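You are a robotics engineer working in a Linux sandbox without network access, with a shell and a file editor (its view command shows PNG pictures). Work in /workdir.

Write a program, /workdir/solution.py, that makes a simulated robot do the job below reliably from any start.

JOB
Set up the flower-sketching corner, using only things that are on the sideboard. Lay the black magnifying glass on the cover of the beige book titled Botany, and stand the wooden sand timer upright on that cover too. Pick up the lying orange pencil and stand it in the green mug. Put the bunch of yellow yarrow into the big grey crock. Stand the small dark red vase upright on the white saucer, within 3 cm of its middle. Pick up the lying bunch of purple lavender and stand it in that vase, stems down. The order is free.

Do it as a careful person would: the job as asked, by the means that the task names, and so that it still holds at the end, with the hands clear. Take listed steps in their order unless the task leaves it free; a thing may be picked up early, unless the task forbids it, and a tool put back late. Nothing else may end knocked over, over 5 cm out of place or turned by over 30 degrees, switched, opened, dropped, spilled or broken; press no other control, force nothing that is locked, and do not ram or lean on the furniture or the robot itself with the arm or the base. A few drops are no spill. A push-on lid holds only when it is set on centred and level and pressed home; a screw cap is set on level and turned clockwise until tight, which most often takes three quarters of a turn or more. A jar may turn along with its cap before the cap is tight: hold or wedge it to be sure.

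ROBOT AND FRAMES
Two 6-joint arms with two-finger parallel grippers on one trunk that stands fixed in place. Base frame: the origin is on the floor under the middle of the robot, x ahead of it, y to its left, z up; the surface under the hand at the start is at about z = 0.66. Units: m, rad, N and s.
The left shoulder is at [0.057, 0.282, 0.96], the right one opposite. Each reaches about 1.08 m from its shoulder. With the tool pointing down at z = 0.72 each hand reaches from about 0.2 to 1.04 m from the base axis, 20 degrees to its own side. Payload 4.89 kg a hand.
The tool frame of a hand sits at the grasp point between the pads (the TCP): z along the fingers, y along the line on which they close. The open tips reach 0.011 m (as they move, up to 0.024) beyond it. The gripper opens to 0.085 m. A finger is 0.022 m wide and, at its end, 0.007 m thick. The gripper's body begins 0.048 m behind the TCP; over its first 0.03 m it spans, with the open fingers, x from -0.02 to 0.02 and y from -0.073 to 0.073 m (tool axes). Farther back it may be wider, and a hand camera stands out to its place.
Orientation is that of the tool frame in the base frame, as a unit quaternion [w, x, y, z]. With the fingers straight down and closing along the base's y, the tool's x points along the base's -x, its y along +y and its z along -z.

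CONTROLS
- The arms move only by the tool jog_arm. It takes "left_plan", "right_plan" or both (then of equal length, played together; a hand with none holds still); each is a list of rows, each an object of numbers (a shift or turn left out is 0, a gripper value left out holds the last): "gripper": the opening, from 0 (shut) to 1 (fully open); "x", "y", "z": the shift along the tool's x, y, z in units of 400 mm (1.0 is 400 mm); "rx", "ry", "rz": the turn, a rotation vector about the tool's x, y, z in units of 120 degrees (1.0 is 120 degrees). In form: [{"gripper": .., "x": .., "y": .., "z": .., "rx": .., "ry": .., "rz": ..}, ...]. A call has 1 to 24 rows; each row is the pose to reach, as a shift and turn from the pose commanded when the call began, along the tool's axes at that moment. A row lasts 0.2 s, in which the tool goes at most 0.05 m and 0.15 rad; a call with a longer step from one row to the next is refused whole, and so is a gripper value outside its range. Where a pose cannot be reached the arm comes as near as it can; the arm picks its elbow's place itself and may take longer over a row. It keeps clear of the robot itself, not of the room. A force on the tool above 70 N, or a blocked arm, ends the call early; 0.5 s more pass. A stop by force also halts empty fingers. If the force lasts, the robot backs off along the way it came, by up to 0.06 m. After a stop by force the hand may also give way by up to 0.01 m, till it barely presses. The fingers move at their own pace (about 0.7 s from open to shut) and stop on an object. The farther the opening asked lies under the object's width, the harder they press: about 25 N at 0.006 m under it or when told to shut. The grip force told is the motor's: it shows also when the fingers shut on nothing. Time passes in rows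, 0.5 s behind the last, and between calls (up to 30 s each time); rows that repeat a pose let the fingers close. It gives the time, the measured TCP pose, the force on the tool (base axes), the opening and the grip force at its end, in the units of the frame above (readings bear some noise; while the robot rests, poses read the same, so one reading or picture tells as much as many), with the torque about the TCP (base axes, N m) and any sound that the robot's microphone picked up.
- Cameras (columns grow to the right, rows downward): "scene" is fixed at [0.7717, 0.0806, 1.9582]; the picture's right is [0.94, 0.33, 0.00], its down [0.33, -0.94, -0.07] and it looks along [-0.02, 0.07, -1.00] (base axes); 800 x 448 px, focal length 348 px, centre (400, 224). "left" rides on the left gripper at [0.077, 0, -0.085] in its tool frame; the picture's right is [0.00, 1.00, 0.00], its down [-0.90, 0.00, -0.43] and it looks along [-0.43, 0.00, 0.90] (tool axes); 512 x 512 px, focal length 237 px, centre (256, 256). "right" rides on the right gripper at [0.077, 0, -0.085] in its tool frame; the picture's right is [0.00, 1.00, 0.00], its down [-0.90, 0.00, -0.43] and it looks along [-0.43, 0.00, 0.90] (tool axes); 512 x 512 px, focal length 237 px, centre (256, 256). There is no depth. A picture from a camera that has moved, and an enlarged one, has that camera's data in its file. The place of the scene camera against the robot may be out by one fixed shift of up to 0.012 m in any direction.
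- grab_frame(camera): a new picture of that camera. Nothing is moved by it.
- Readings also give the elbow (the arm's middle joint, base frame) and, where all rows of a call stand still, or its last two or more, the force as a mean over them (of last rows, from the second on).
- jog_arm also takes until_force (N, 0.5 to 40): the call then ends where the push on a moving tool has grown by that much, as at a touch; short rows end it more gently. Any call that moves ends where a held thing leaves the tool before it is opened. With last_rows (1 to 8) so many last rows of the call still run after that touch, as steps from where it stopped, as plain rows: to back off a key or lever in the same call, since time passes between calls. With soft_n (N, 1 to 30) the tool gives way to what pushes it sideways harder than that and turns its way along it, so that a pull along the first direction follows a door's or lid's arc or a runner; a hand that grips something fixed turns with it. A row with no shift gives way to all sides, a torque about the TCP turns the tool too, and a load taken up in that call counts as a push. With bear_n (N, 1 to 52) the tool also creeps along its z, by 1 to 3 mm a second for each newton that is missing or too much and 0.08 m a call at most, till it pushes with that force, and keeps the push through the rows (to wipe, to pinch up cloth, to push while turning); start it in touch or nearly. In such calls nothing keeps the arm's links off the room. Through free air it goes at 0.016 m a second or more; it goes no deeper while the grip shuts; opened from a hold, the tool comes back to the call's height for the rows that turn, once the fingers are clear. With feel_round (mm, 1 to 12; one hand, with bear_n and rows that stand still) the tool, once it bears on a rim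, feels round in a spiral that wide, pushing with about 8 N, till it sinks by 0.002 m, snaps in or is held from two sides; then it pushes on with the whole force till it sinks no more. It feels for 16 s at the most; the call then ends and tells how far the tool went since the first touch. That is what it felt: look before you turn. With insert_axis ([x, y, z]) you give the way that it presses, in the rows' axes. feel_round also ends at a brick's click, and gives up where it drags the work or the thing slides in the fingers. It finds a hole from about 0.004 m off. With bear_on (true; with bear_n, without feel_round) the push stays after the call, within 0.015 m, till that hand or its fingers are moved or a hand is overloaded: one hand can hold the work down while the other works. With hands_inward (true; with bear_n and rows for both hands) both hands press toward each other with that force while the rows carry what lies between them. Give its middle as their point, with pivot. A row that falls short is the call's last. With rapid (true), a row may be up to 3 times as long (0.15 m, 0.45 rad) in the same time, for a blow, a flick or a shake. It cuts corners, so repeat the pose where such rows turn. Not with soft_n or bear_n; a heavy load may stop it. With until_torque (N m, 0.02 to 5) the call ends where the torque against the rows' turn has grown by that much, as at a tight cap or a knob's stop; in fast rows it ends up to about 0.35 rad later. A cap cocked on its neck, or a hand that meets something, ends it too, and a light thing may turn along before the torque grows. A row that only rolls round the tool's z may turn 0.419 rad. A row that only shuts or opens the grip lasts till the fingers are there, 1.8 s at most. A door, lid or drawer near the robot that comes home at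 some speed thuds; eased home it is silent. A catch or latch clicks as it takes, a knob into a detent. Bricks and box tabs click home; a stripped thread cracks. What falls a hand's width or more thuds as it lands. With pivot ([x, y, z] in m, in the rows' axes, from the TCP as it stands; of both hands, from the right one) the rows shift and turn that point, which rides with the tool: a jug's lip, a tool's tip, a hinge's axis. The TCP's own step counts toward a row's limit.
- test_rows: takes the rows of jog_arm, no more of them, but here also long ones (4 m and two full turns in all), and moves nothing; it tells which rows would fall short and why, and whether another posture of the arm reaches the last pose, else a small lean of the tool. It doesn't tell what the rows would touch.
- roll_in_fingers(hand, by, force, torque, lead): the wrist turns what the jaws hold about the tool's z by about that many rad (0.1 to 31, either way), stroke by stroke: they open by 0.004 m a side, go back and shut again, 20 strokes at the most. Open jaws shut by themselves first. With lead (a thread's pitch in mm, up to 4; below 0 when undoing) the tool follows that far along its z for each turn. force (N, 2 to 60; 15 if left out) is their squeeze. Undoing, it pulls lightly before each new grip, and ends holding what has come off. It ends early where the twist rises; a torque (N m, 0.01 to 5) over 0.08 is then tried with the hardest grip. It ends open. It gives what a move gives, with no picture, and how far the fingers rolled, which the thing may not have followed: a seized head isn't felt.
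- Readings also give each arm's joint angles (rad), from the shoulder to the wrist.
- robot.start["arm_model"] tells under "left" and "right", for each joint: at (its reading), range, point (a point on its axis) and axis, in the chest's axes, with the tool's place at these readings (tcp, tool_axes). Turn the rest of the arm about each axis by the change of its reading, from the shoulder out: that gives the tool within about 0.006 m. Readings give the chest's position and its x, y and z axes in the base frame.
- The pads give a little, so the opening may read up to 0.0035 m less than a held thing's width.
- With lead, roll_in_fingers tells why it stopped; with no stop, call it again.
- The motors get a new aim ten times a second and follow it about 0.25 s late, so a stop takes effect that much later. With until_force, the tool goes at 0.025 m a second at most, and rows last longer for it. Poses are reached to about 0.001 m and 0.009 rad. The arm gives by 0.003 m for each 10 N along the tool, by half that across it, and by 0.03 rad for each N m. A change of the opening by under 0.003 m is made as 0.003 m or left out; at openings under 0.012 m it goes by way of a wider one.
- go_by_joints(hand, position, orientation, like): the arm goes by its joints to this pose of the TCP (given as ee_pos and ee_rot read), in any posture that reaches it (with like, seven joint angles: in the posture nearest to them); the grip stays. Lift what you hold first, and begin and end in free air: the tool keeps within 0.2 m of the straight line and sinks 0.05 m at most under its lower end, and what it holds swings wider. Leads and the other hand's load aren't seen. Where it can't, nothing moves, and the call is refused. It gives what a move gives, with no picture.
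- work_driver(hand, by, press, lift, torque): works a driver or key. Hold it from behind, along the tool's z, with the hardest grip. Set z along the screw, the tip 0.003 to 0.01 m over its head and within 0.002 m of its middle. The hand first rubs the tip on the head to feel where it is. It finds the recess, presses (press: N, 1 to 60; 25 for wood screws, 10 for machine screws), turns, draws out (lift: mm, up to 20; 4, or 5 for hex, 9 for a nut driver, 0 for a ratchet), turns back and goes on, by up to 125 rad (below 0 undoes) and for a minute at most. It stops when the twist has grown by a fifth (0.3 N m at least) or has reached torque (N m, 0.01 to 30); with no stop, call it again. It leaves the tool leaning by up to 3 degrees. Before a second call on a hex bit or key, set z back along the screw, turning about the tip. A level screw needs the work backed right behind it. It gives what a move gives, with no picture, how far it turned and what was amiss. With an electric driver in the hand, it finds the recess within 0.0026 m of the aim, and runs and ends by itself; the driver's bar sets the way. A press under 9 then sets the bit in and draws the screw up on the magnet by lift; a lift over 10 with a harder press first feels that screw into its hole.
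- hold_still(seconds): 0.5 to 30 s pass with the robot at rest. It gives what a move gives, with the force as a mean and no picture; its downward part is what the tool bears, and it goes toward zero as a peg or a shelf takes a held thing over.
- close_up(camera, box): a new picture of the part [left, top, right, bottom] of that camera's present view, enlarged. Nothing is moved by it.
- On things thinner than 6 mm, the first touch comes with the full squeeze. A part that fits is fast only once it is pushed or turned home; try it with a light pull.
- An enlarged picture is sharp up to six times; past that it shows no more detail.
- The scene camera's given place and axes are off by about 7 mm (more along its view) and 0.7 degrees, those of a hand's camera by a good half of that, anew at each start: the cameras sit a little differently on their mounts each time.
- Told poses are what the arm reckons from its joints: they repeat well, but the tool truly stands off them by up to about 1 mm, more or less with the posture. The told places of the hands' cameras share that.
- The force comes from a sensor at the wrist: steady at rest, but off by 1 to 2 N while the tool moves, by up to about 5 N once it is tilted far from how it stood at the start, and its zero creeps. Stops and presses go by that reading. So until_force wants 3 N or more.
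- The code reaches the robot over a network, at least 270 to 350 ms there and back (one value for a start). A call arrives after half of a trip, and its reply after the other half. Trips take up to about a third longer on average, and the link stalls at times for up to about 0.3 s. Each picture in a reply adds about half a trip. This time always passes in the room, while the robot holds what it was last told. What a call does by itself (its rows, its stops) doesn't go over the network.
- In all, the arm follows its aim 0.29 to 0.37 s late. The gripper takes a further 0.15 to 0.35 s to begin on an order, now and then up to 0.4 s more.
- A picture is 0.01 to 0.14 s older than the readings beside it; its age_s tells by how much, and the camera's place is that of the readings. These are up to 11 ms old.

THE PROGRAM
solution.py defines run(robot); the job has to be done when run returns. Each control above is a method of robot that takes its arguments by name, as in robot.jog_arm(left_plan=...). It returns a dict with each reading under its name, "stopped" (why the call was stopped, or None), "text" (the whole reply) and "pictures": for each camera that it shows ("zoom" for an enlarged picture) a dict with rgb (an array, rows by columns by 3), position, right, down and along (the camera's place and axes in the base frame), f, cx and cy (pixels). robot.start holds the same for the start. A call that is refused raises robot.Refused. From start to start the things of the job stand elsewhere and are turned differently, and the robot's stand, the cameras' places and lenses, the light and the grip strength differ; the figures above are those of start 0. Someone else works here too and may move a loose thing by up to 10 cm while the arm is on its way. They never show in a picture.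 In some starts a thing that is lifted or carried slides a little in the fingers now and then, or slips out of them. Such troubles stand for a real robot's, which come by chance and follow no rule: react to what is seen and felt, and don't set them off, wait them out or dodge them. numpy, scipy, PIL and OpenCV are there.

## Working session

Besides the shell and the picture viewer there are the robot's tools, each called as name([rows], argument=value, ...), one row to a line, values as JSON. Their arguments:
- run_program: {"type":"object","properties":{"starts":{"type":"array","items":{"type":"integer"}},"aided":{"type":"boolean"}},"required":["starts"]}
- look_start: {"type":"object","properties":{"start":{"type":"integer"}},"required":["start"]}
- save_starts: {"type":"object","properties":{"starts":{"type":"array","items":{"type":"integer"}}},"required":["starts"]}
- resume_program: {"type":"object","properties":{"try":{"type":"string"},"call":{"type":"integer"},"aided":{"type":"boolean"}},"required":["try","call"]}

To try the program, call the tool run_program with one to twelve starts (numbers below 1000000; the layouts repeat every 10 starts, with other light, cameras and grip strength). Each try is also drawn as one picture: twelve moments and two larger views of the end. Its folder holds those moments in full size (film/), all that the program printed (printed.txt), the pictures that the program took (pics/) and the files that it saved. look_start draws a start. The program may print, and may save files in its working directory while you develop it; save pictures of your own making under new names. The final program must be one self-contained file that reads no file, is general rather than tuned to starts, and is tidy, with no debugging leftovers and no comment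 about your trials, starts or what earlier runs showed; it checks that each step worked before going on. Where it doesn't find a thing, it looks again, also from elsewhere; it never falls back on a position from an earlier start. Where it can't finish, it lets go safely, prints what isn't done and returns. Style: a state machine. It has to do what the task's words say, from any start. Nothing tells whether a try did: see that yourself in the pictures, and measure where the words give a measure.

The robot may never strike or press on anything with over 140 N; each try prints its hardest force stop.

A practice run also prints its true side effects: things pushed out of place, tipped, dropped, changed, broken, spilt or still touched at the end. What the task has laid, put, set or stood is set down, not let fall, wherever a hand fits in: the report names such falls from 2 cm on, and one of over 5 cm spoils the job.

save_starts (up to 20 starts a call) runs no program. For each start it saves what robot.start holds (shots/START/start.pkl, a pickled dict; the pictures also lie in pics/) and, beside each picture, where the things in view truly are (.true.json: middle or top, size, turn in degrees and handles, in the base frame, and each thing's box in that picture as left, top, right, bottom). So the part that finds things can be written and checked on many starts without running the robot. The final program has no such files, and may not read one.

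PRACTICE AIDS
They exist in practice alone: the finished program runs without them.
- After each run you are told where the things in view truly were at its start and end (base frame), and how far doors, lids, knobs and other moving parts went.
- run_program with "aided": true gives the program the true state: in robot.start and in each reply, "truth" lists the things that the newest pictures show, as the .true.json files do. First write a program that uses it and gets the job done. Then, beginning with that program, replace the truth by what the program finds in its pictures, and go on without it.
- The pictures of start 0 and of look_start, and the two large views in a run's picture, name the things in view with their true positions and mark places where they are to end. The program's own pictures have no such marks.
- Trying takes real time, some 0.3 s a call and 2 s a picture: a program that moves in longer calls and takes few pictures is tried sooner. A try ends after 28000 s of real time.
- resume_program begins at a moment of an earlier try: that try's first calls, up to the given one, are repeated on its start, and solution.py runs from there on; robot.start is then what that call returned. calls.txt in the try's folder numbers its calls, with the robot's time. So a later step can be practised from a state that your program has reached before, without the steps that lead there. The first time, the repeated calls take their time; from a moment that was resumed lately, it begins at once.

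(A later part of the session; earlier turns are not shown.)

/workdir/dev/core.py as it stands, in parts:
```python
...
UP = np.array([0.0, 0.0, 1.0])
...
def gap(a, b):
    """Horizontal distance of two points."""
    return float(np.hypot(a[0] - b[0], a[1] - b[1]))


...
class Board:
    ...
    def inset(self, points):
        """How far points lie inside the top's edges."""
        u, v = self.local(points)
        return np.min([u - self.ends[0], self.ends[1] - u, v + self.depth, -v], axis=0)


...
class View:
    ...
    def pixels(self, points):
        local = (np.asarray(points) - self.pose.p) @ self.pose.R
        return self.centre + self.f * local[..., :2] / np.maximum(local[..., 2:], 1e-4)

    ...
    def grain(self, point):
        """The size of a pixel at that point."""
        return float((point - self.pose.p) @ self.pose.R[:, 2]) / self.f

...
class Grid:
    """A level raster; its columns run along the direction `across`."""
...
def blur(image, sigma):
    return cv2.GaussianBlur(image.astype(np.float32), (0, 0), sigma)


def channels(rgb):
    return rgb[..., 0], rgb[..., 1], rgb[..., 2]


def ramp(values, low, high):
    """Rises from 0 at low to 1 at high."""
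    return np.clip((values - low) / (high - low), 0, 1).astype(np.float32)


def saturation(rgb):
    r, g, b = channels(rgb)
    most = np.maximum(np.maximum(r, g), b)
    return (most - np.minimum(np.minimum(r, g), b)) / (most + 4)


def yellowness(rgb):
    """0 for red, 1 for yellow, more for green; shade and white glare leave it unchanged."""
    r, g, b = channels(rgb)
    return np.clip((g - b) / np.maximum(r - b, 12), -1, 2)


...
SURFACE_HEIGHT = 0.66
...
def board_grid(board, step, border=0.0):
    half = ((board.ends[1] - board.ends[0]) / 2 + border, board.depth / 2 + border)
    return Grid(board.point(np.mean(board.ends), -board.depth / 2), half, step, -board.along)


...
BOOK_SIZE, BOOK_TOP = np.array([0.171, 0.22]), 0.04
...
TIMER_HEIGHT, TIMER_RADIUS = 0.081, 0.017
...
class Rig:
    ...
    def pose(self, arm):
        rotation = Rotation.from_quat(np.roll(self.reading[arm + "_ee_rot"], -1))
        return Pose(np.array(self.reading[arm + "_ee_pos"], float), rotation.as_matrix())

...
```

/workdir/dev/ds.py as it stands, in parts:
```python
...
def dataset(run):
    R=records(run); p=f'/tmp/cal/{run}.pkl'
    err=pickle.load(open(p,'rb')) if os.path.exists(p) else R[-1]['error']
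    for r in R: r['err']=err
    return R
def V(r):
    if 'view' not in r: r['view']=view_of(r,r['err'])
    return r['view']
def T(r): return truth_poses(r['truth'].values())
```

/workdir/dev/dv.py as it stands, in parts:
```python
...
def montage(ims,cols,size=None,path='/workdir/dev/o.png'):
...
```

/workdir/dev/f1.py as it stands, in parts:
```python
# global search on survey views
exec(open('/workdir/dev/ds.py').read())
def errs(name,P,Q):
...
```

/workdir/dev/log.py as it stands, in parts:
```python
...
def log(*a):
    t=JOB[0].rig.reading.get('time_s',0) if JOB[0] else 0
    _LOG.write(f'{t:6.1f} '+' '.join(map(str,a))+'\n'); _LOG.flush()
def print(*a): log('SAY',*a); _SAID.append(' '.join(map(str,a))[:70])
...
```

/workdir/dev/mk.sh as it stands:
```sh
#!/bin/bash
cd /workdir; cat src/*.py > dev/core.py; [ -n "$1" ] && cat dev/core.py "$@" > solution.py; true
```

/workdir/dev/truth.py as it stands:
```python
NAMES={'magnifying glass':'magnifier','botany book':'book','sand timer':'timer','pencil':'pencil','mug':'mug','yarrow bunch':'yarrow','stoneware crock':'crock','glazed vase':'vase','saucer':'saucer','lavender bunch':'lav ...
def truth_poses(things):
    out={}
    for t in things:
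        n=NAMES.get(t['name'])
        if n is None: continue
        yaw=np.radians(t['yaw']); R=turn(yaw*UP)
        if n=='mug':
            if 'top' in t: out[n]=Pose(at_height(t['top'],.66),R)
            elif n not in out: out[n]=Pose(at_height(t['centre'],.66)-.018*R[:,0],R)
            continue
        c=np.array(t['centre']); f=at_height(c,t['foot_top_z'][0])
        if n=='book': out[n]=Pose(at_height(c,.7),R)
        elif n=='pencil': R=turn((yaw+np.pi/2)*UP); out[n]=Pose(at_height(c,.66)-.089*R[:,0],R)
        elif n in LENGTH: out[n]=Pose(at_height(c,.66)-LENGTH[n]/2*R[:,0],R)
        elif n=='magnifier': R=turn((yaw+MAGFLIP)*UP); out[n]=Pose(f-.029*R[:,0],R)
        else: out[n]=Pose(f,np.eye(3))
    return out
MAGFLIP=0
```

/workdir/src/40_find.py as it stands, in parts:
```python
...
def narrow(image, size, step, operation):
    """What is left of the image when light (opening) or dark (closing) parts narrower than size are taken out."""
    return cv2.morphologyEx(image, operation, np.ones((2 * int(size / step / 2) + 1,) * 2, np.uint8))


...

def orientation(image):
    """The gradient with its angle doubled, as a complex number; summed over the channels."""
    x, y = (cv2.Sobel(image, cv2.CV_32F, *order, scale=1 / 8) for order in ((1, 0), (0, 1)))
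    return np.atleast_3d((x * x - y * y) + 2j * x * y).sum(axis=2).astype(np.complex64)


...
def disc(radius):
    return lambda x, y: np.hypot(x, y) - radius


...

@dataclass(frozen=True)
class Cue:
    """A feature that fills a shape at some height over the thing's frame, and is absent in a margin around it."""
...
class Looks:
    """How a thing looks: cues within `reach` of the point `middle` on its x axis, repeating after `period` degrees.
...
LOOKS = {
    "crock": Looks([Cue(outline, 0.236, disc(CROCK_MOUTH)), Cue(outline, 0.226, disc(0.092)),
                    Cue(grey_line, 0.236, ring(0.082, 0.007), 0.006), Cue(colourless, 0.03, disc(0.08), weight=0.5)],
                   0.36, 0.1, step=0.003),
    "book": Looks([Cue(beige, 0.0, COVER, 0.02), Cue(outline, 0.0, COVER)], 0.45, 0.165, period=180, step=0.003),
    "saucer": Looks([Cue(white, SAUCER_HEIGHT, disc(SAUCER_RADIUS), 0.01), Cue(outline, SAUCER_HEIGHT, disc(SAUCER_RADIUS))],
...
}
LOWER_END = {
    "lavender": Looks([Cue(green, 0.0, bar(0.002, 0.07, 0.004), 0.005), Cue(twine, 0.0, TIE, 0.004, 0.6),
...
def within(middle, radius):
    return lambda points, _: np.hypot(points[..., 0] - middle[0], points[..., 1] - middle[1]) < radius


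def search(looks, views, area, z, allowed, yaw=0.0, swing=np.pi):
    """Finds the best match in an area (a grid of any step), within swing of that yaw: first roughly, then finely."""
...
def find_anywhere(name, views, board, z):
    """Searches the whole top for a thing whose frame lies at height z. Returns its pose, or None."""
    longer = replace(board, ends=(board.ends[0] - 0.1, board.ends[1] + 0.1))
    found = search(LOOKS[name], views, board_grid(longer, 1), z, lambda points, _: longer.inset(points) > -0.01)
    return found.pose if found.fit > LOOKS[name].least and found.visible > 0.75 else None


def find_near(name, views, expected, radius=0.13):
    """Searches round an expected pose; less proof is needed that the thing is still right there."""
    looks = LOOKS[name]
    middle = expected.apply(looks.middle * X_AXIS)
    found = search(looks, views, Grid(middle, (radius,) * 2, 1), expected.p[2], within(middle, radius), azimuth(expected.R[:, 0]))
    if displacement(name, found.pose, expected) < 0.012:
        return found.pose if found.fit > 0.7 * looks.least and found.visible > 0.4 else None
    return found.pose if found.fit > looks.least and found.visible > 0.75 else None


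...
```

View /workdir/runs/027_start1/film.png

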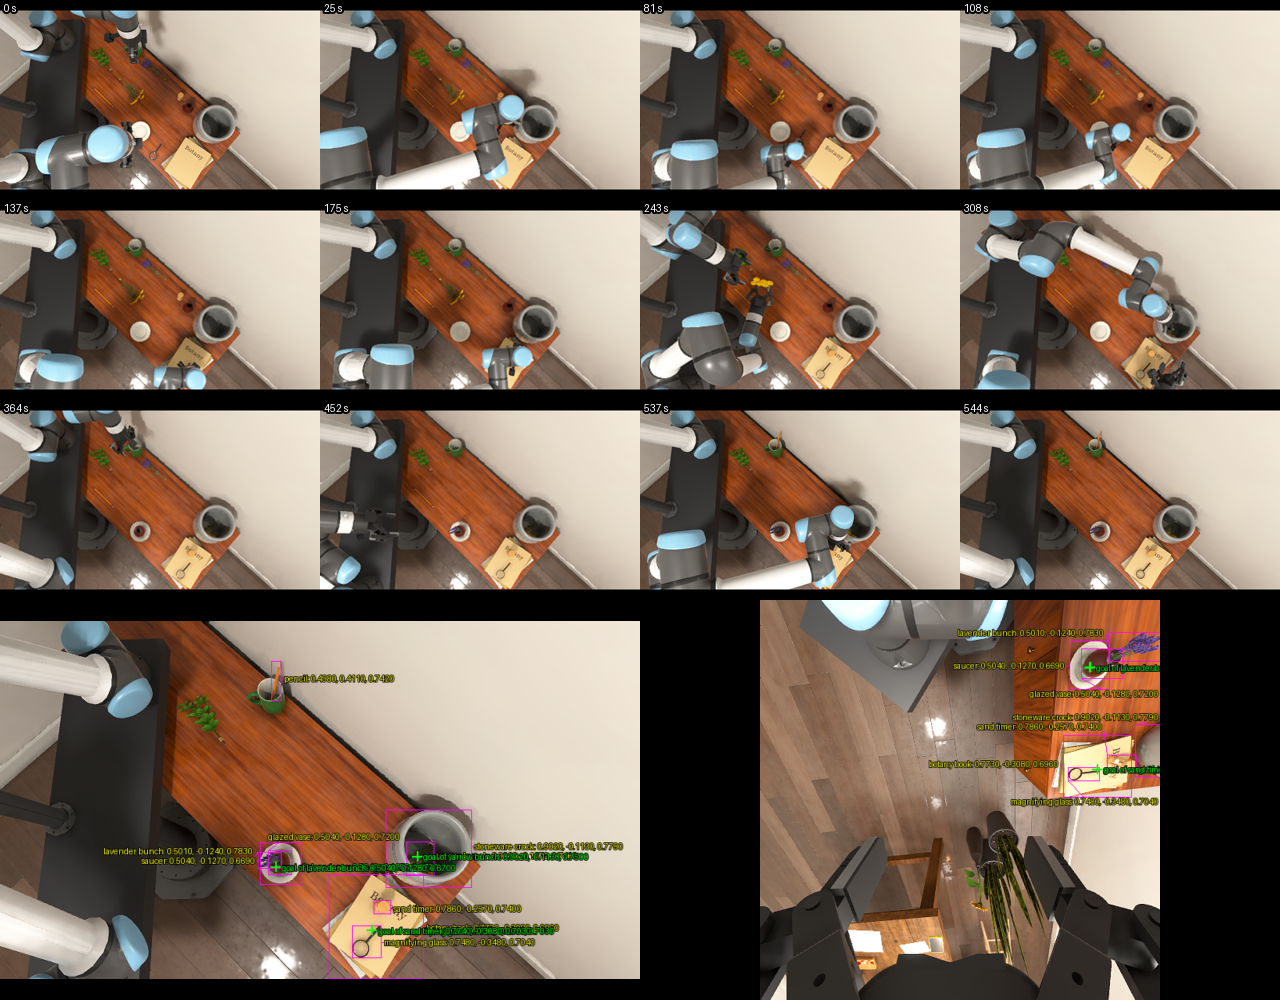

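```bash
cd /workdir && ls runs/027_start5 && ls runs/027_start5/pics | wc -l && stat -c '%w %y %n' runs/027_start*/log.txt runs/027_start*/calls.txt; cat > dev/lg.sh <<'E'
#!/bin/bash
# compact log: lg.sh RUN [from] [to]
awk -v a=${2:-0} -v b=${3:-99999} '$1+0>=a && $1+0<=b' /workdir/runs/$1/log.txt | grep -v -e 'aim_camera True' -e 'holds (True' -e 'as much as was asked' -e ' board ' | sed -e 's/np.float64//g' -e 's/array//g' -e 's/  */ /g' | cut -c1-${W:-170}
E
chmod +x dev/lg.sh; dev/lg.sh 027_start5 150 480 | grep -v -e match_in_place -e ' grip ' | head -120
```

```text
calls.txt
film
film.png
log.txt
pics
printed.txt
scene.pkl
solution.py
views.pkl
168
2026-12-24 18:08:04.397659209 +0000 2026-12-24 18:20:54.945696046 +0000 runs/027_start1/log.txt
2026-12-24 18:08:06.633659316 +0000 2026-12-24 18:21:58.425699081 +0000 runs/027_start5/log.txt
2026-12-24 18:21:29.513697699 +0000 1970-01-01 00:00:00.000000000 +0000 runs/027_start1/calls.txt
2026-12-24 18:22:31.529700663 +0000 1970-01-01 00:00:00.000000000 +0000 runs/027_start5/calls.txt
 150.3 end set_down ([0.425, -0.444, 0.74], 149.0, 0) cpu 0.0
 150.3 CHECK timer call 66
 150.3 see timer #22x1 0.53/1.00 [ 0.422 -0.445 0.7 ] -30 find_near
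 150.3 end check ([0.425, -0.444, 0.74], 149.0, 0) cpu 0.1
 150.3 CHOOSE timer call 67
 150.3 plan stems left flip 1.0 cost 1.6 lean 10 side -1.0 down [ 0.5283 -0.092 0.8817] cpu 5.4
 150.3 APPROACH yarrow call 67
 166.4 see yarrow #23x1 0.52/1.00 [0.564 0.244 0.66 ] -93 find_near
 169.8 end approach ([0.557, 0.142, 0.678], -94.0, 1) cpu 1.5
 169.8 GRASP yarrow call 72
 179.4 feel_for_top 0.0005
 190.8 end grasp ([0.553, 0.135, 0.747], -83.0, 1) cpu 1.3
 190.8 CARRY yarrow call 84
 192.8 ODD 86 jog_arm ['stopped in row 21 (left hand): the held thing left the tool']
 197.7 end carry ([0.551, -0.096, 0.861], -40.0, 86) cpu 0.3
 197.7 SAY carry: stopped in row 21 (left hand): the held thing left the tool; the commanded pose is now the measured one
 197.7 RECOVER yarrow call 86
 201.1 end recover ([0.526, -0.099, 0.869], 59.0, 92) cpu 0.0
 201.1 CARRY yarrow call 88
 201.1 end carry ([0.526, -0.099, 0.869], 59.0, 92) cpu 0.2
 201.1 HAND_OVER yarrow call 88
 201.1 plan heads right flip 1.0 cost 2.4 lean 90 side 0.0 down [ 0.7099 -0.3609 0.873 ] cpu 0.2
 201.1 APPROACH yarrow call 88
 207.1 see heads #27x1 0.43/1.00 [ 0.52 -0.099 0.96 ] 105 find_heads
 208.9 end approach ([0.526, -0.099, 0.869], 55.0, 91) cpu 0.1
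 208.9 GRASP yarrow call 92
 229.9 end grasp ([0.526, -0.099, 0.938], 54.0, 92) cpu 0.0
 229.9 CARRY yarrow call 103
 243.8 end carry ([0.716, -0.363, 1.037], 17.0, 91) cpu 0.1
 243.8 ALIGN yarrow call 107
 254.8 see end #29x1 0.61/1.00 [-0.192 -0.002 0. ] 6 find_hanging
 254.8 hang 1 shift in tool [ 1.6 -0.2 -8.1] turn 6.0 eyes [([0. , 0.25, 0.18])]
 254.8 see crock #29x1 0.42/0.89 [ 0.708 -0.37 0.66 ] 0 find_near
 257.3 end align ([0.716, -0.366, 1.036], 16.0, 91) cpu 0.6
 257.3 SET_DOWN yarrow call 114
 277.6 lower ((-0.0064), ([-0.2, 0.2, 2.6]), 0.0352, 6.5)
 281.2 end set_down ([0.707, -0.359, 0.747], 75.0, 128) cpu 0.0
 281.2 CHECK yarrow call 121
 281.2 area yellow right #30 7.7
 281.2 end check ([0.707, -0.359, 0.747], 75.0, 128) cpu 0.0
 281.2 CHOOSE yarrow call 122
 281.2 plan vase right flip 1.0 cost 0.3 lean 0 side -1.0 down [ 0.5752 -0.0642 0.774 ] cpu 0.2
 281.2 APPROACH vase call 122
 296.0 see vase #31x1 0.59/1.00 [ 0.597 -0.209 0.66 ] 0 find_near
 297.7 end approach ([0.597, -0.21, 0.715], 13.0, 0) cpu 0.2
 297.7 GRASP vase call 130
 309.6 end grasp ([0.596, -0.209, 0.785], 13.0, 0) cpu 0.1
 309.6 CARRY vase call 137
 311.9 end carry ([0.574, -0.063, 0.765], 28.0, 0) cpu 0.0
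 311.9 ALIGN vase call 138
 311.9 see saucer #34x1 0.53/1.00 [ 0.575 -0.063 0.66 ] 0 find_near
 313.6 end align ([0.574, -0.064, 0.765], 28.0, 0) cpu 0.1
 313.6 SET_DOWN vase call 140
 321.9 lower ((-0.0013), ([ 0.1, -0.5, 0.4]), 0.0344, 34.2)
 325.5 end set_down ([0.574, -0.063, 0.72], 28.0, 0) cpu 0.0
 325.5 CHECK vase call 146
 325.5 see vase #35x1 0.58/1.00 [ 0.573 -0.063 0.667] 15 find_near
 325.5 end check ([0.574, -0.063, 0.72], 28.0, 0) cpu 0.1
 325.5 CHOOSE vase call 147
 325.5 plan lavender left flip 1.0 cost 1.9 lean 10 side -1.0 down [ 0.5662 -0.0514 0.8378] cpu 0.1
 325.5 APPROACH lavender call 147
 337.8 see lavender #36x1 0.71/1.00 [ 0.806 -0.041 0.66 ] 115 find_near
 340.4 end approach ([0.764, 0.052, 0.671], 115.0, 2) cpu 0.7
 340.4 GRASP lavender call 152
 349.1 feel_for_top 0.001
 355.8 end grasp ([0.763, 0.052, 0.727], 115.0, 10) cpu 0.7
 355.8 CARRY lavender call 162
 367.4 end carry ([0.579, -0.074, 0.91], 118.0, 100) cpu 0.1
 367.4 ALIGN lavender call 165
 388.5 see end #43x1 0.48/1.00 [-0.195 -0.001 0. ] 1 find_hanging
 388.5 see end #43x1 0.55/1.00 [-0.156 -0.033 0. ] 11 find_hanging
 388.5 hang 2 shift in tool [-8.9 1.7 37.6] turn 12.1 eyes [([ 0.1 , -0.16, 0.17]), ([-0.25, 0.02, 0.18])]
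 388.5 see vase #43x2 0.44/1.00 [ 0.575 -0.064 0.667] 15 find_near
 392.9 see end #45x1 0.59/1.00 [-0.174 0. 0. ] 1 find_hanging
 392.9 hang 1 shift in tool [ 1.1 -0.1 0.3] turn 0.7 eyes [([-0.24, -0.01, 0.19])]
 392.9 see vase #45x1 0.59/1.00 [ 0.574 -0.062 0.667] 15 find_near
 395.4 end align ([0.571, -0.058, 0.913], -34.0, 88) cpu 1.6
 395.4 SET_DOWN lavender call 180
 407.5 lower ((0.0009), ([ 0.2, -0.8, 1.2]), 0.0467, 6.8)
 411.3 end set_down ([0.571, -0.057, 0.778], -17.0, 88) cpu 0.0
 411.3 CHECK lavender call 186
 411.3 area purple left #46 18.1
 411.3 end check ([0.571, -0.057, 0.778], -17.0, 88) cpu 0.0
 411.3 CHOOSE lavender call 187
 411.3 plan pencil left flip 1.0 cost 2.9 lean 0 side -1.0 down [0.7673 0.4383 0.7818] cpu 0.3
 411.3 APPROACH pencil call 187
 425.1 see pencil #47x1 0.85/1.00 [0.409 0.304 0.66 ] -90 find_near
 427.0 end approach ([0.41, 0.219, 0.664], 0.0, 90) cpu 0.4
 427.0 GRASP pencil call 193
 435.4 feel_for_top 0.001
 441.2 end grasp ([0.409, 0.219, 0.733], 0.0, 90) cpu 0.3
 441.2 CARRY pencil call 202
 449.5 end carry ([0.774, 0.447, 0.865], 135.0, 163) cpu 0.1
 449.5 ALIGN pencil call 204
 455.1 see pend #51x1 0.81/0.52 [-0.118 -0. 0. ] 0 find_hanging
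 455.1 hang 0 shift in tool [ 0. 0. -0.] turn 0.0 eyes [([-0.07, -0.41, 0.35])]
 455.1 see mug #51x1 0.64/1.00 [0.766 0.44 0.66 ] -139 find_near
 458.1 end align ([0.775, 0.45, 0.865], 135.0, 163) cpu 1.1
 458.1 SET_DOWN pencil call 208
 470.2 lower ((0.004), ([-0.1, 0.9, -0.2]), 0.0083, 33.9)
 473.9 end set_down ([0.785, 0.446, 0.739], -107.0, 144) cpu 0.0
 473.9 CHECK pencil call 215
 473.9 area orange scene #54 2.3
 473.9 end check ([0.785, 0.446, 0.739], -107.0, 144) cpu 0.1
 473.9 CHOOSE pencil call 218
 473.9 plan pencil left flip 1.0 cost 2.9 lean 0 side -1.0 down [0.7676 0.4407 0.7821] cpu 0.0
 473.9 REVIEW pencil call 218
```

```bash
cd /workdir && dev/lg.sh 027_start5 473 | head -60; dev/lg.sh 027_start5 38 150 | grep -e SAY -e ODD -e match_in -e lower; head -5 runs/027_start5/calls.txt | cut -c1-200; cat dev/dv.py dev/ds.py
```

```text
 473.9 end set_down ([0.785, 0.446, 0.739], -107.0, 144) cpu 0.0
 473.9 CHECK pencil call 215
 473.9 area orange scene #54 2.3
 473.9 end check ([0.785, 0.446, 0.739], -107.0, 144) cpu 0.1
 473.9 CHOOSE pencil call 218
 473.9 plan pencil left flip 1.0 cost 2.9 lean 0 side -1.0 down [0.7676 0.4407 0.7821] cpu 0.0
 473.9 REVIEW pencil call 218
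 487.7 see magnifier #56x1 0.71/1.00 [ 0.557 -0.407 0.7 ] 179 find_near
 487.7 end review ([0.785, 0.446, 0.739], -107.0, 144) cpu 0.6
 487.7 SEARCH pencil call 223
 492.0 see magnifier #60x4 0.66/1.00 [ 0.56 -0.413 0.66 ] 179 find_anywhere
 492.0 see magnifier #60x4 0.69/1.00 [ 0.557 -0.407 0.7 ] 180 find_near
 492.0 end search ([0.785, 0.446, 0.739], -107.0, 144) cpu 2.9
 492.0 CHOOSE pencil call 229
 492.0 plan magnifier right flip 1.0 cost 1.9 lean 0 side 1.0 down [ 0.5033 -0.4077 0.7247] cpu 0.1
 492.0 APPROACH magnifier call 229
 503.3 see magnifier #61x1 0.59/1.00 [ 0.556 -0.408 0.7 ] 179 find_near
 507.4 end approach ([0.527, -0.407, 0.704], 180.0, 0) cpu 0.4
 507.4 GRASP magnifier call 235
 509.3 see magnifier #62x1 0.59/0.87 [ 0.556 -0.408 0.7 ] 179 match_in_place
 513.1 end grasp ([0.527, -0.407, 0.704], 180.0, 0) cpu 0.1
 513.1 RECOVER magnifier call 238
 514.2 grip r 35.2: 35.2/0.0
 518.0 end recover ([0.527, -0.407, 0.704], 180.0, 0) cpu 0.0
 518.0 SEARCH magnifier call 240
 523.4 see magnifier #66x4 0.66/1.00 [ 0.56 -0.413 0.66 ] 179 find_anywhere
 523.4 see magnifier #66x4 0.69/1.00 [ 0.557 -0.407 0.7 ] 180 find_near
 523.4 end search ([0.527, -0.407, 0.704], 180.0, 0) cpu 2.9
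 523.4 CHOOSE magnifier call 246
 523.4 plan magnifier right flip 1.0 cost 1.9 lean 0 side 1.0 down [ 0.5033 -0.4077 0.7247] cpu 0.1
 523.4 APPROACH magnifier call 246
 534.8 see magnifier #67x1 0.59/1.00 [ 0.556 -0.408 0.7 ] 179 find_near
 536.9 end approach ([0.527, -0.407, 0.704], 180.0, 0) cpu 0.4
 536.9 GRASP magnifier call 251
 538.8 see magnifier #68x1 0.57/0.88 [ 0.556 -0.407 0.7 ] -180 match_in_place
 545.4 feel_for_top 0.0012
 545.4 see magnifier #69x1 0.51/0.82 [ 0.556 -0.407 0.7 ] -180 match_in_place
 547.7 grip r 0.0: 7.2/33.6
 551.1 end grasp ([0.527, -0.408, 0.774], 179.0, 1) cpu 0.2
 551.1 CARRY magnifier call 260
 553.0 end carry ([0.514, -0.41, 0.755], 165.0, 1) cpu 0.0
 553.0 ALIGN magnifier call 261
 553.0 see book #70x1 0.69/0.74 [ 0.479 -0.415 0.7 ] -81 find_near
 553.0 see book #72x1 0.57/0.44 [ 0.486 -0.408 0.7 ] -86 find_near
 553.0 see book #72x2 0.64/0.89 [ 0.48 -0.415 0.7 ] -81 find_near
 558.3 end align ([0.528, -0.407, 0.754], 165.0, 1) cpu 2.6
 558.3 SET_DOWN magnifier call 265
 566.9 lower ((-0.0002), ([0.5, 0.4, 0.8]), 0.0072, 33.4)
 568.6 grip r 25.2: 25.3/0.1
 570.7 end set_down ([0.527, -0.408, 0.704], 165.0, 0) cpu 0.0
 570.7 CHECK magnifier call 271
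 570.7 see magnifier #73x1 0.58/0.81 [ 0.555 -0.415 0.7 ] 165 find_near
 570.7 end check ([0.527, -0.408, 0.704], 165.0, 0) cpu 0.4
 570.7 CHOOSE magnifier call 272
 570.7 plan magnifier right flip 1.0 cost 1.9 lean 0 side 1.0 down [ 0.5173 -0.4047 0.7259] cpu 0.0
 570.7 REVIEW magnifier call 272
 577.1 see magnifier #75x1 0.72/1.00 [ 0.557 -0.415 0.7 ] 164 find_near
 577.1 see timer #77x1 0.52/1.00 [ 0.427 -0.443 0.7 ] -30 find_near
 577.1 area yellow scene #79 11.1
 577.1 area purple scene #81 8.7
 72.3 see magnifier #14x1 0.64/0.89 [ 0.443 -0.162 0.66 ] -146 match_in_place
 78.8 see magnifier #15x1 0.55/0.82 [ 0.443 -0.162 0.66 ] -146 match_in_place
 98.8 lower ((-0.0002), ([0.4, 0.1, 1.1]), 0.0072, 33.8)
 116.6 see timer #19x1 0.64/1.00 [ 0.697 -0.136 0.66 ] 0 match_in_place
 120.3 see timer #20x1 0.52/1.00 [ 0.696 -0.136 0.66 ] 0 match_in_place
 146.6 lower ((-0.0004), ([0.2, 0.7, 0.1]), 0.0333, 33.8)
1 3.0 s jog_arm
2 6.0 s jog_arm
3 6.3 s grab_frame
4 11.1 s jog_arm
5 11.4 s grab_frame
import sys; sys.path.insert(0,'/workdir/dev')
from core import *
import pickle,time,json,glob
exec(open('/workdir/dev/truth.py').read())
np.set_printoptions(precision=4,suppress=True,linewidth=170)
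def records(run):
    out=[]
    with open(f'/workdir/runs/{run}/views.pkl','rb') as f:
        while True:
            try: r=pickle.load(f)
            except EOFError: return out
            r['picture']['rgb']=cv2.imdecode(r['picture']['rgb'],1); out.append(r)
def view_of(r,error=None):
    class R: start=r['reading']
    rig=Rig(R); rig.camera_error=r['error'] if error is None else error
    return rig.view_of(r['camera'],r['picture'])
def montage(ims,cols,size=None,path='/workdir/dev/o.png'):
    size=size or ims[0].shape[1::-1]; ims=[np.clip(i,0,255).astype('u1') for i in ims]; ims=[np.dstack([i]*3) if i.ndim==2 else i for i in ims]
    out=[]
    for i in ims:
        k=min(size[0]/i.shape[1],size[1]/i.shape[0]); i=cv2.resize(i,None,fx=k,fy=k,interpolation=cv2.INTER_AREA if k<1 else cv2.INTER_CUBIC)[:size[1],:size[0]]
        o=np.zeros((size[1],size[0],3),'u1'); o[:i.shape[0],:i.shape[1]]=i; out.append(o)
    out+=[out[0]*0]*(-len(out)%cols)
    cv2.imwrite(path,np.vstack([np.hstack(out[k:k+cols]) for k in range(0,len(out),cols)])[...,::-1])
exec(open('/workdir/dev/dv.py').read())
import os
def dataset(run):
    R=records(run); p=f'/tmp/cal/{run}.pkl'
    err=pickle.load(open(p,'rb')) if os.path.exists(p) else R[-1]['error']
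    for r in R: r['err']=err
    return R
def V(r):
    if 'view' not in r: r['view']=view_of(r,r['err'])
    return r['view']
def T(r): return truth_poses(r['truth'].values())
```

```bash
cd /workdir && cat > /tmp/t1.py <<'E'
exec(open('/workdir/dev/ds.py').read())
ims=[]
for run,idx in (('027_start1',(26,27,29,31,33,35,73,75,77)),('027_start5',(20,22,77))):
    R=dataset(run)
    for i in idx:
        r=R[i]; v=V(r); t=T(r)['timer']
        px=v.pixels(t.p+0.045*UP); h=int(0.06/v.grain(t.p+0.045*UP))
        im=cv2.getRectSubPix(v.rgb,(2*h,2*h),tuple(map(float,px))); im=cv2.resize(im,(240,240),interpolation=cv2.INTER_CUBIC)
        cv2.putText(im,f'{i} {r["camera"]}',(2,14),0,.5,(0,0,255),1); ims.append(im)
montage(ims,6)
E
python /tmp/t1.py
```

```text
(no output)
```

View /workdir/dev/o.png

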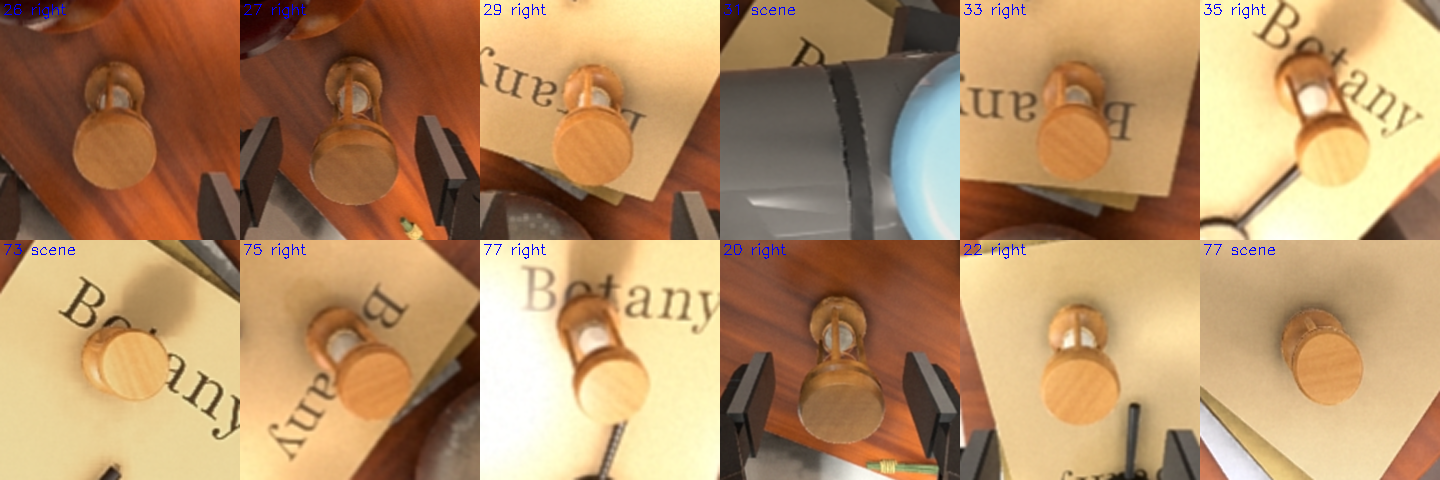

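```bash
cd /workdir && python - <<'E'
import re
def sub(path,a,b,n=1):
    s=open(path).read(); assert s.count(a)>=1,(path,a); open(path,'w').write(s.replace(a,b) if n==0 else s.replace(a,b,n))
F='src/40_find.py'
sub(F,'''def orientation(image):''','''def richer(rgb, step):
    """More strongly coloured than the pale ground around it."""
    rich = blur(saturation(rgb), 1)
    return ramp(rich - narrow(rich, 0.05, step, cv2.MORPH_OPEN), 0.04, 0.12) * ramp(rgb[..., 0], 60, 100)


def orientation(image):''')
sub(F,'''LOWER_END = {''','''TIMER_ON_COVER = Looks([Cue(richer, TIMER_HEIGHT, disc(TIMER_RADIUS), 0.005), Cue(outline, TIMER_HEIGHT, disc(TIMER_RADIUS)),
                        Cue(richer, 0.005, disc(TIMER_RADIUS), 0.005, 0.4)], 0.42, 0.027)
LOWER_END = {''')
sub(F,'''@dataclass
class Sighting:''','''def looks_of(name, z):
    return TIMER_ON_COVER if name == "timer" and z > SURFACE_HEIGHT + BOOK_TOP / 2 else LOOKS[name]


@dataclass
class Sighting:''')
sub(F,'''    found = search(LOOKS[name], views, board_grid(longer, 1), z, lambda points, _: longer.inset(points) > -0.01)
    return found.pose if found.fit > LOOKS[name].least and''','''    found = search(looks_of(name, z), views, board_grid(longer, 1), z, lambda points, _: longer.inset(points) > -0.01)
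    return found.pose if found.fit > LOOKS[name].least and''')
sub(F,'''    looks = LOOKS[name]
    middle = expected''','''    looks = looks_of(name, expected.p[2])
    middle = expected''',0)
E
bash dev/mk.sh; cat > /tmp/t2.py <<'E'
exec(open('/workdir/dev/ds.py').read())
for run,idx in (('027_start1',(29,31,33,35,71,73,75,77,79)),('027_start5',(22,56,61,62,70,73,77))):
    R=dataset(run)
    for i in idx:
        r=R[i]; v=V(r); t=T(r)['timer']
        f=search(TIMER_ON_COVER,[v],Grid(t.p,(.13,.13),1),.7,within(t.p,.13))
        g=search(TIMER_ON_COVER,[v],Grid(t.p,(.13,.13),1),.7,lambda p,y:within(t.p,.13)(p,y)&~within(t.p,.03)(p,y))
        print(run,i,r['camera'],f'{f.fit:.2f}/{f.visible:.2f}',(1000*(f.pose.p-t.p)).round(),f'other {g.fit:.2f}/{g.visible:.2f}')
E
python /tmp/t2.py
```

```text
027_start1 29 right 0.34/1.00 [ 3. -3.  0.] other 0.22/1.00
027_start1 31 scene 0.21/1.00 [53. 93.  0.] other 0.21/1.00
027_start1 33 right 0.39/1.00 [ 1. -3.  0.] other 0.38/1.00
027_start1 35 right 0.48/1.00 [-58. -46.   0.] other 0.48/1.00
027_start1 71 scene 0.35/1.00 [ 1. -3.  0.] other 0.25/1.00
027_start1 73 scene 0.35/1.00 [ 1. -3.  0.] other 0.28/1.00
027_start1 75 right 0.41/1.00 [-1. -3.  0.] other 0.20/1.00
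027_start1 77 right 0.42/1.00 [1. 6. 0.] other 0.41/1.00
027_start1 79 scene 0.37/0.76 [111.   6.   0.] other 0.37/0.76
027_start5 22 right 0.57/1.00 [-3. -1.  0.] other 0.33/1.00
027_start5 56 scene 0.59/1.00 [1. 1. 0.] other 0.26/0.83
027_start5 61 right 0.65/1.00 [1. 1. 0.] other 0.11/1.00
027_start5 62 right 0.52/0.85 [1. 2. 0.] other 0.16/1.00
027_start5 70 right 0.51/1.00 [1. 3. 0.] other 0.17/0.97
027_start5 73 right 0.46/1.00 [1. 3. 0.] other 0.16/0.99
027_start5 77 scene 0.58/1.00 [1. 1. 0.] other 0.24/1.00
```

```bash
cd /workdir && cat > /tmp/t2.py <<'E'
exec(open('/workdir/dev/ds.py').read())
def redder(rgb,step):
    r,g,b=channels(blur(rgb,1)); tone=g/(r+2)
    return ramp(narrow(tone,0.05,step,cv2.MORPH_CLOSE)-tone,0.03,0.09)*ramp(yellowness(rgb),0.34,0.42)*ramp(r,60,100)
def redder2(rgb,step):
    r,g,b=channels(blur(rgb,1)); tone=(g+b)/(2*r+2)
    return ramp(narrow(tone,0.05,step,cv2.MORPH_CLOSE)-tone,0.03,0.10)*ramp(yellowness(rgb),0.34,0.42)*ramp(r,60,100)
D=disc(TIMER_RADIUS); H=TIMER_HEIGHT
L={'red':Looks([Cue(redder,H,D,.005),Cue(outline,H,D),Cue(redder,.005,D,.005,.4)],.42,.027),
   'red2':Looks([Cue(redder2,H,D,.005),Cue(outline,H,D),Cue(redder2,.005,D,.005,.4)],.42,.027),
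   'red3':Looks([Cue(redder2,H,D,.005),Cue(outline,H,D),Cue(redder2,.005,D,.005,.6),Cue(outline,.006,D,0,.6),Cue(redder2,.04,D,.006,.4)],.42,.027),
   'red4':Looks([Cue(redder2,H-.003,disc(.018),.008),Cue(outline,H,D),Cue(redder2,.005,D,.008,.8),Cue(outline,.006,D,0,.6)],.42,.03)}
for run,idx in (('027_start1',(29,33,35,71,73,75,77,79)),('027_start5',(22,56,61,62,70,73,77))):
    R=dataset(run)
    for i in idx:
        r=R[i]; v=V(r); t=T(r)['timer']; s=''
        for k,l in L.items():
            f=search(l,[v],Grid(t.p,(.012,.012),1),.7,within(t.p,.012))
            g=search(l,[v],Grid(t.p,(.13,.13),1),.7,lambda p,y:within(t.p,.13)(p,y)&~within(t.p,.03)(p,y))
            s+=f' | {k} {f.fit:.2f} {1000*gap(f.pose.p,t.p):2.0f} o {g.fit:.2f}'
        print(run,i,r['camera'],s)
E
python /tmp/t2.py
```

```text
027_start1 29 right  | red 0.50  4 o 0.35 | red2 0.41  4 o 0.26 | red3 0.31  4 o 0.17 | red4 0.40  4 o 0.26
027_start1 33 right  | red 0.47  4 o 0.35 | red2 0.39  4 o 0.35 | red3 0.33  4 o 0.28 | red4 0.40  3 o 0.35
027_start1 35 right  | red 0.38  3 o 0.50 | red2 0.38  3 o 0.49 | red3 0.28  1 o 0.32 | red4 0.31  1 o 0.35
027_start1 71 scene  | red 0.31  3 o 0.25 | red2 0.33  3 o 0.26 | red3 0.28  3 o 0.22 | red4 0.33  2 o 0.26
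027_start1 73 scene  | red 0.30  3 o 0.29 | red2 0.33  3 o 0.28 | red3 0.28  3 o 0.22 | red4 0.33  2 o 0.26
027_start1 75 right  | red 0.44  3 o 0.23 | red2 0.42  3 o 0.21 | red3 0.34  3 o 0.19 | red4 0.41  2 o 0.22
027_start1 77 right  | red 0.39  6 o 0.45 | red2 0.41  6 o 0.42 | red3 0.32  6 o 0.27 | red4 0.37  3 o 0.28
027_start1 79 scene  | red 0.02 17 o 0.47 | red2 0.00 17 o 0.56 | red3 0.00 13 o 0.13 | red4 0.00 12 o 0.13
027_start5 22 right  | red 0.58  3 o 0.15 | red2 0.57  3 o 0.15 | red3 0.46  3 o 0.15 | red4 0.50  3 o 0.16
027_start5 56 scene  | red 0.58  2 o 0.16 | red2 0.58  2 o 0.17 | red3 0.50  2 o 0.17 | red4 0.55  2 o 0.19
027_start5 61 right  | red 0.65  2 o 0.14 | red2 0.65  1 o 0.13 | red3 0.53  2 o 0.11 | red4 0.57  2 o 0.13
027_start5 62 right  | red 0.58  2 o 0.18 | red2 0.54  2 o 0.21 | red3 0.41  2 o 0.29 | red4 0.45  2 o 0.37
027_start5 70 right  | red 0.48  3 o 0.13 | red2 0.51  3 o 0.27 | red3 0.41  3 o 0.21 | red4 0.44  4 o 0.20
027_start5 73 right  | red 0.52  3 o 0.13 | red2 0.47  3 o 0.04 | red3 0.38  4 o -0.00 | red4 0.39  3 o 0.03
027_start5 77 scene  | red 0.58  2 o 0.17 | red2 0.57  2 o 0.16 | red3 0.49  2 o 0.19 | red4 0.54  2 o 0.08
```

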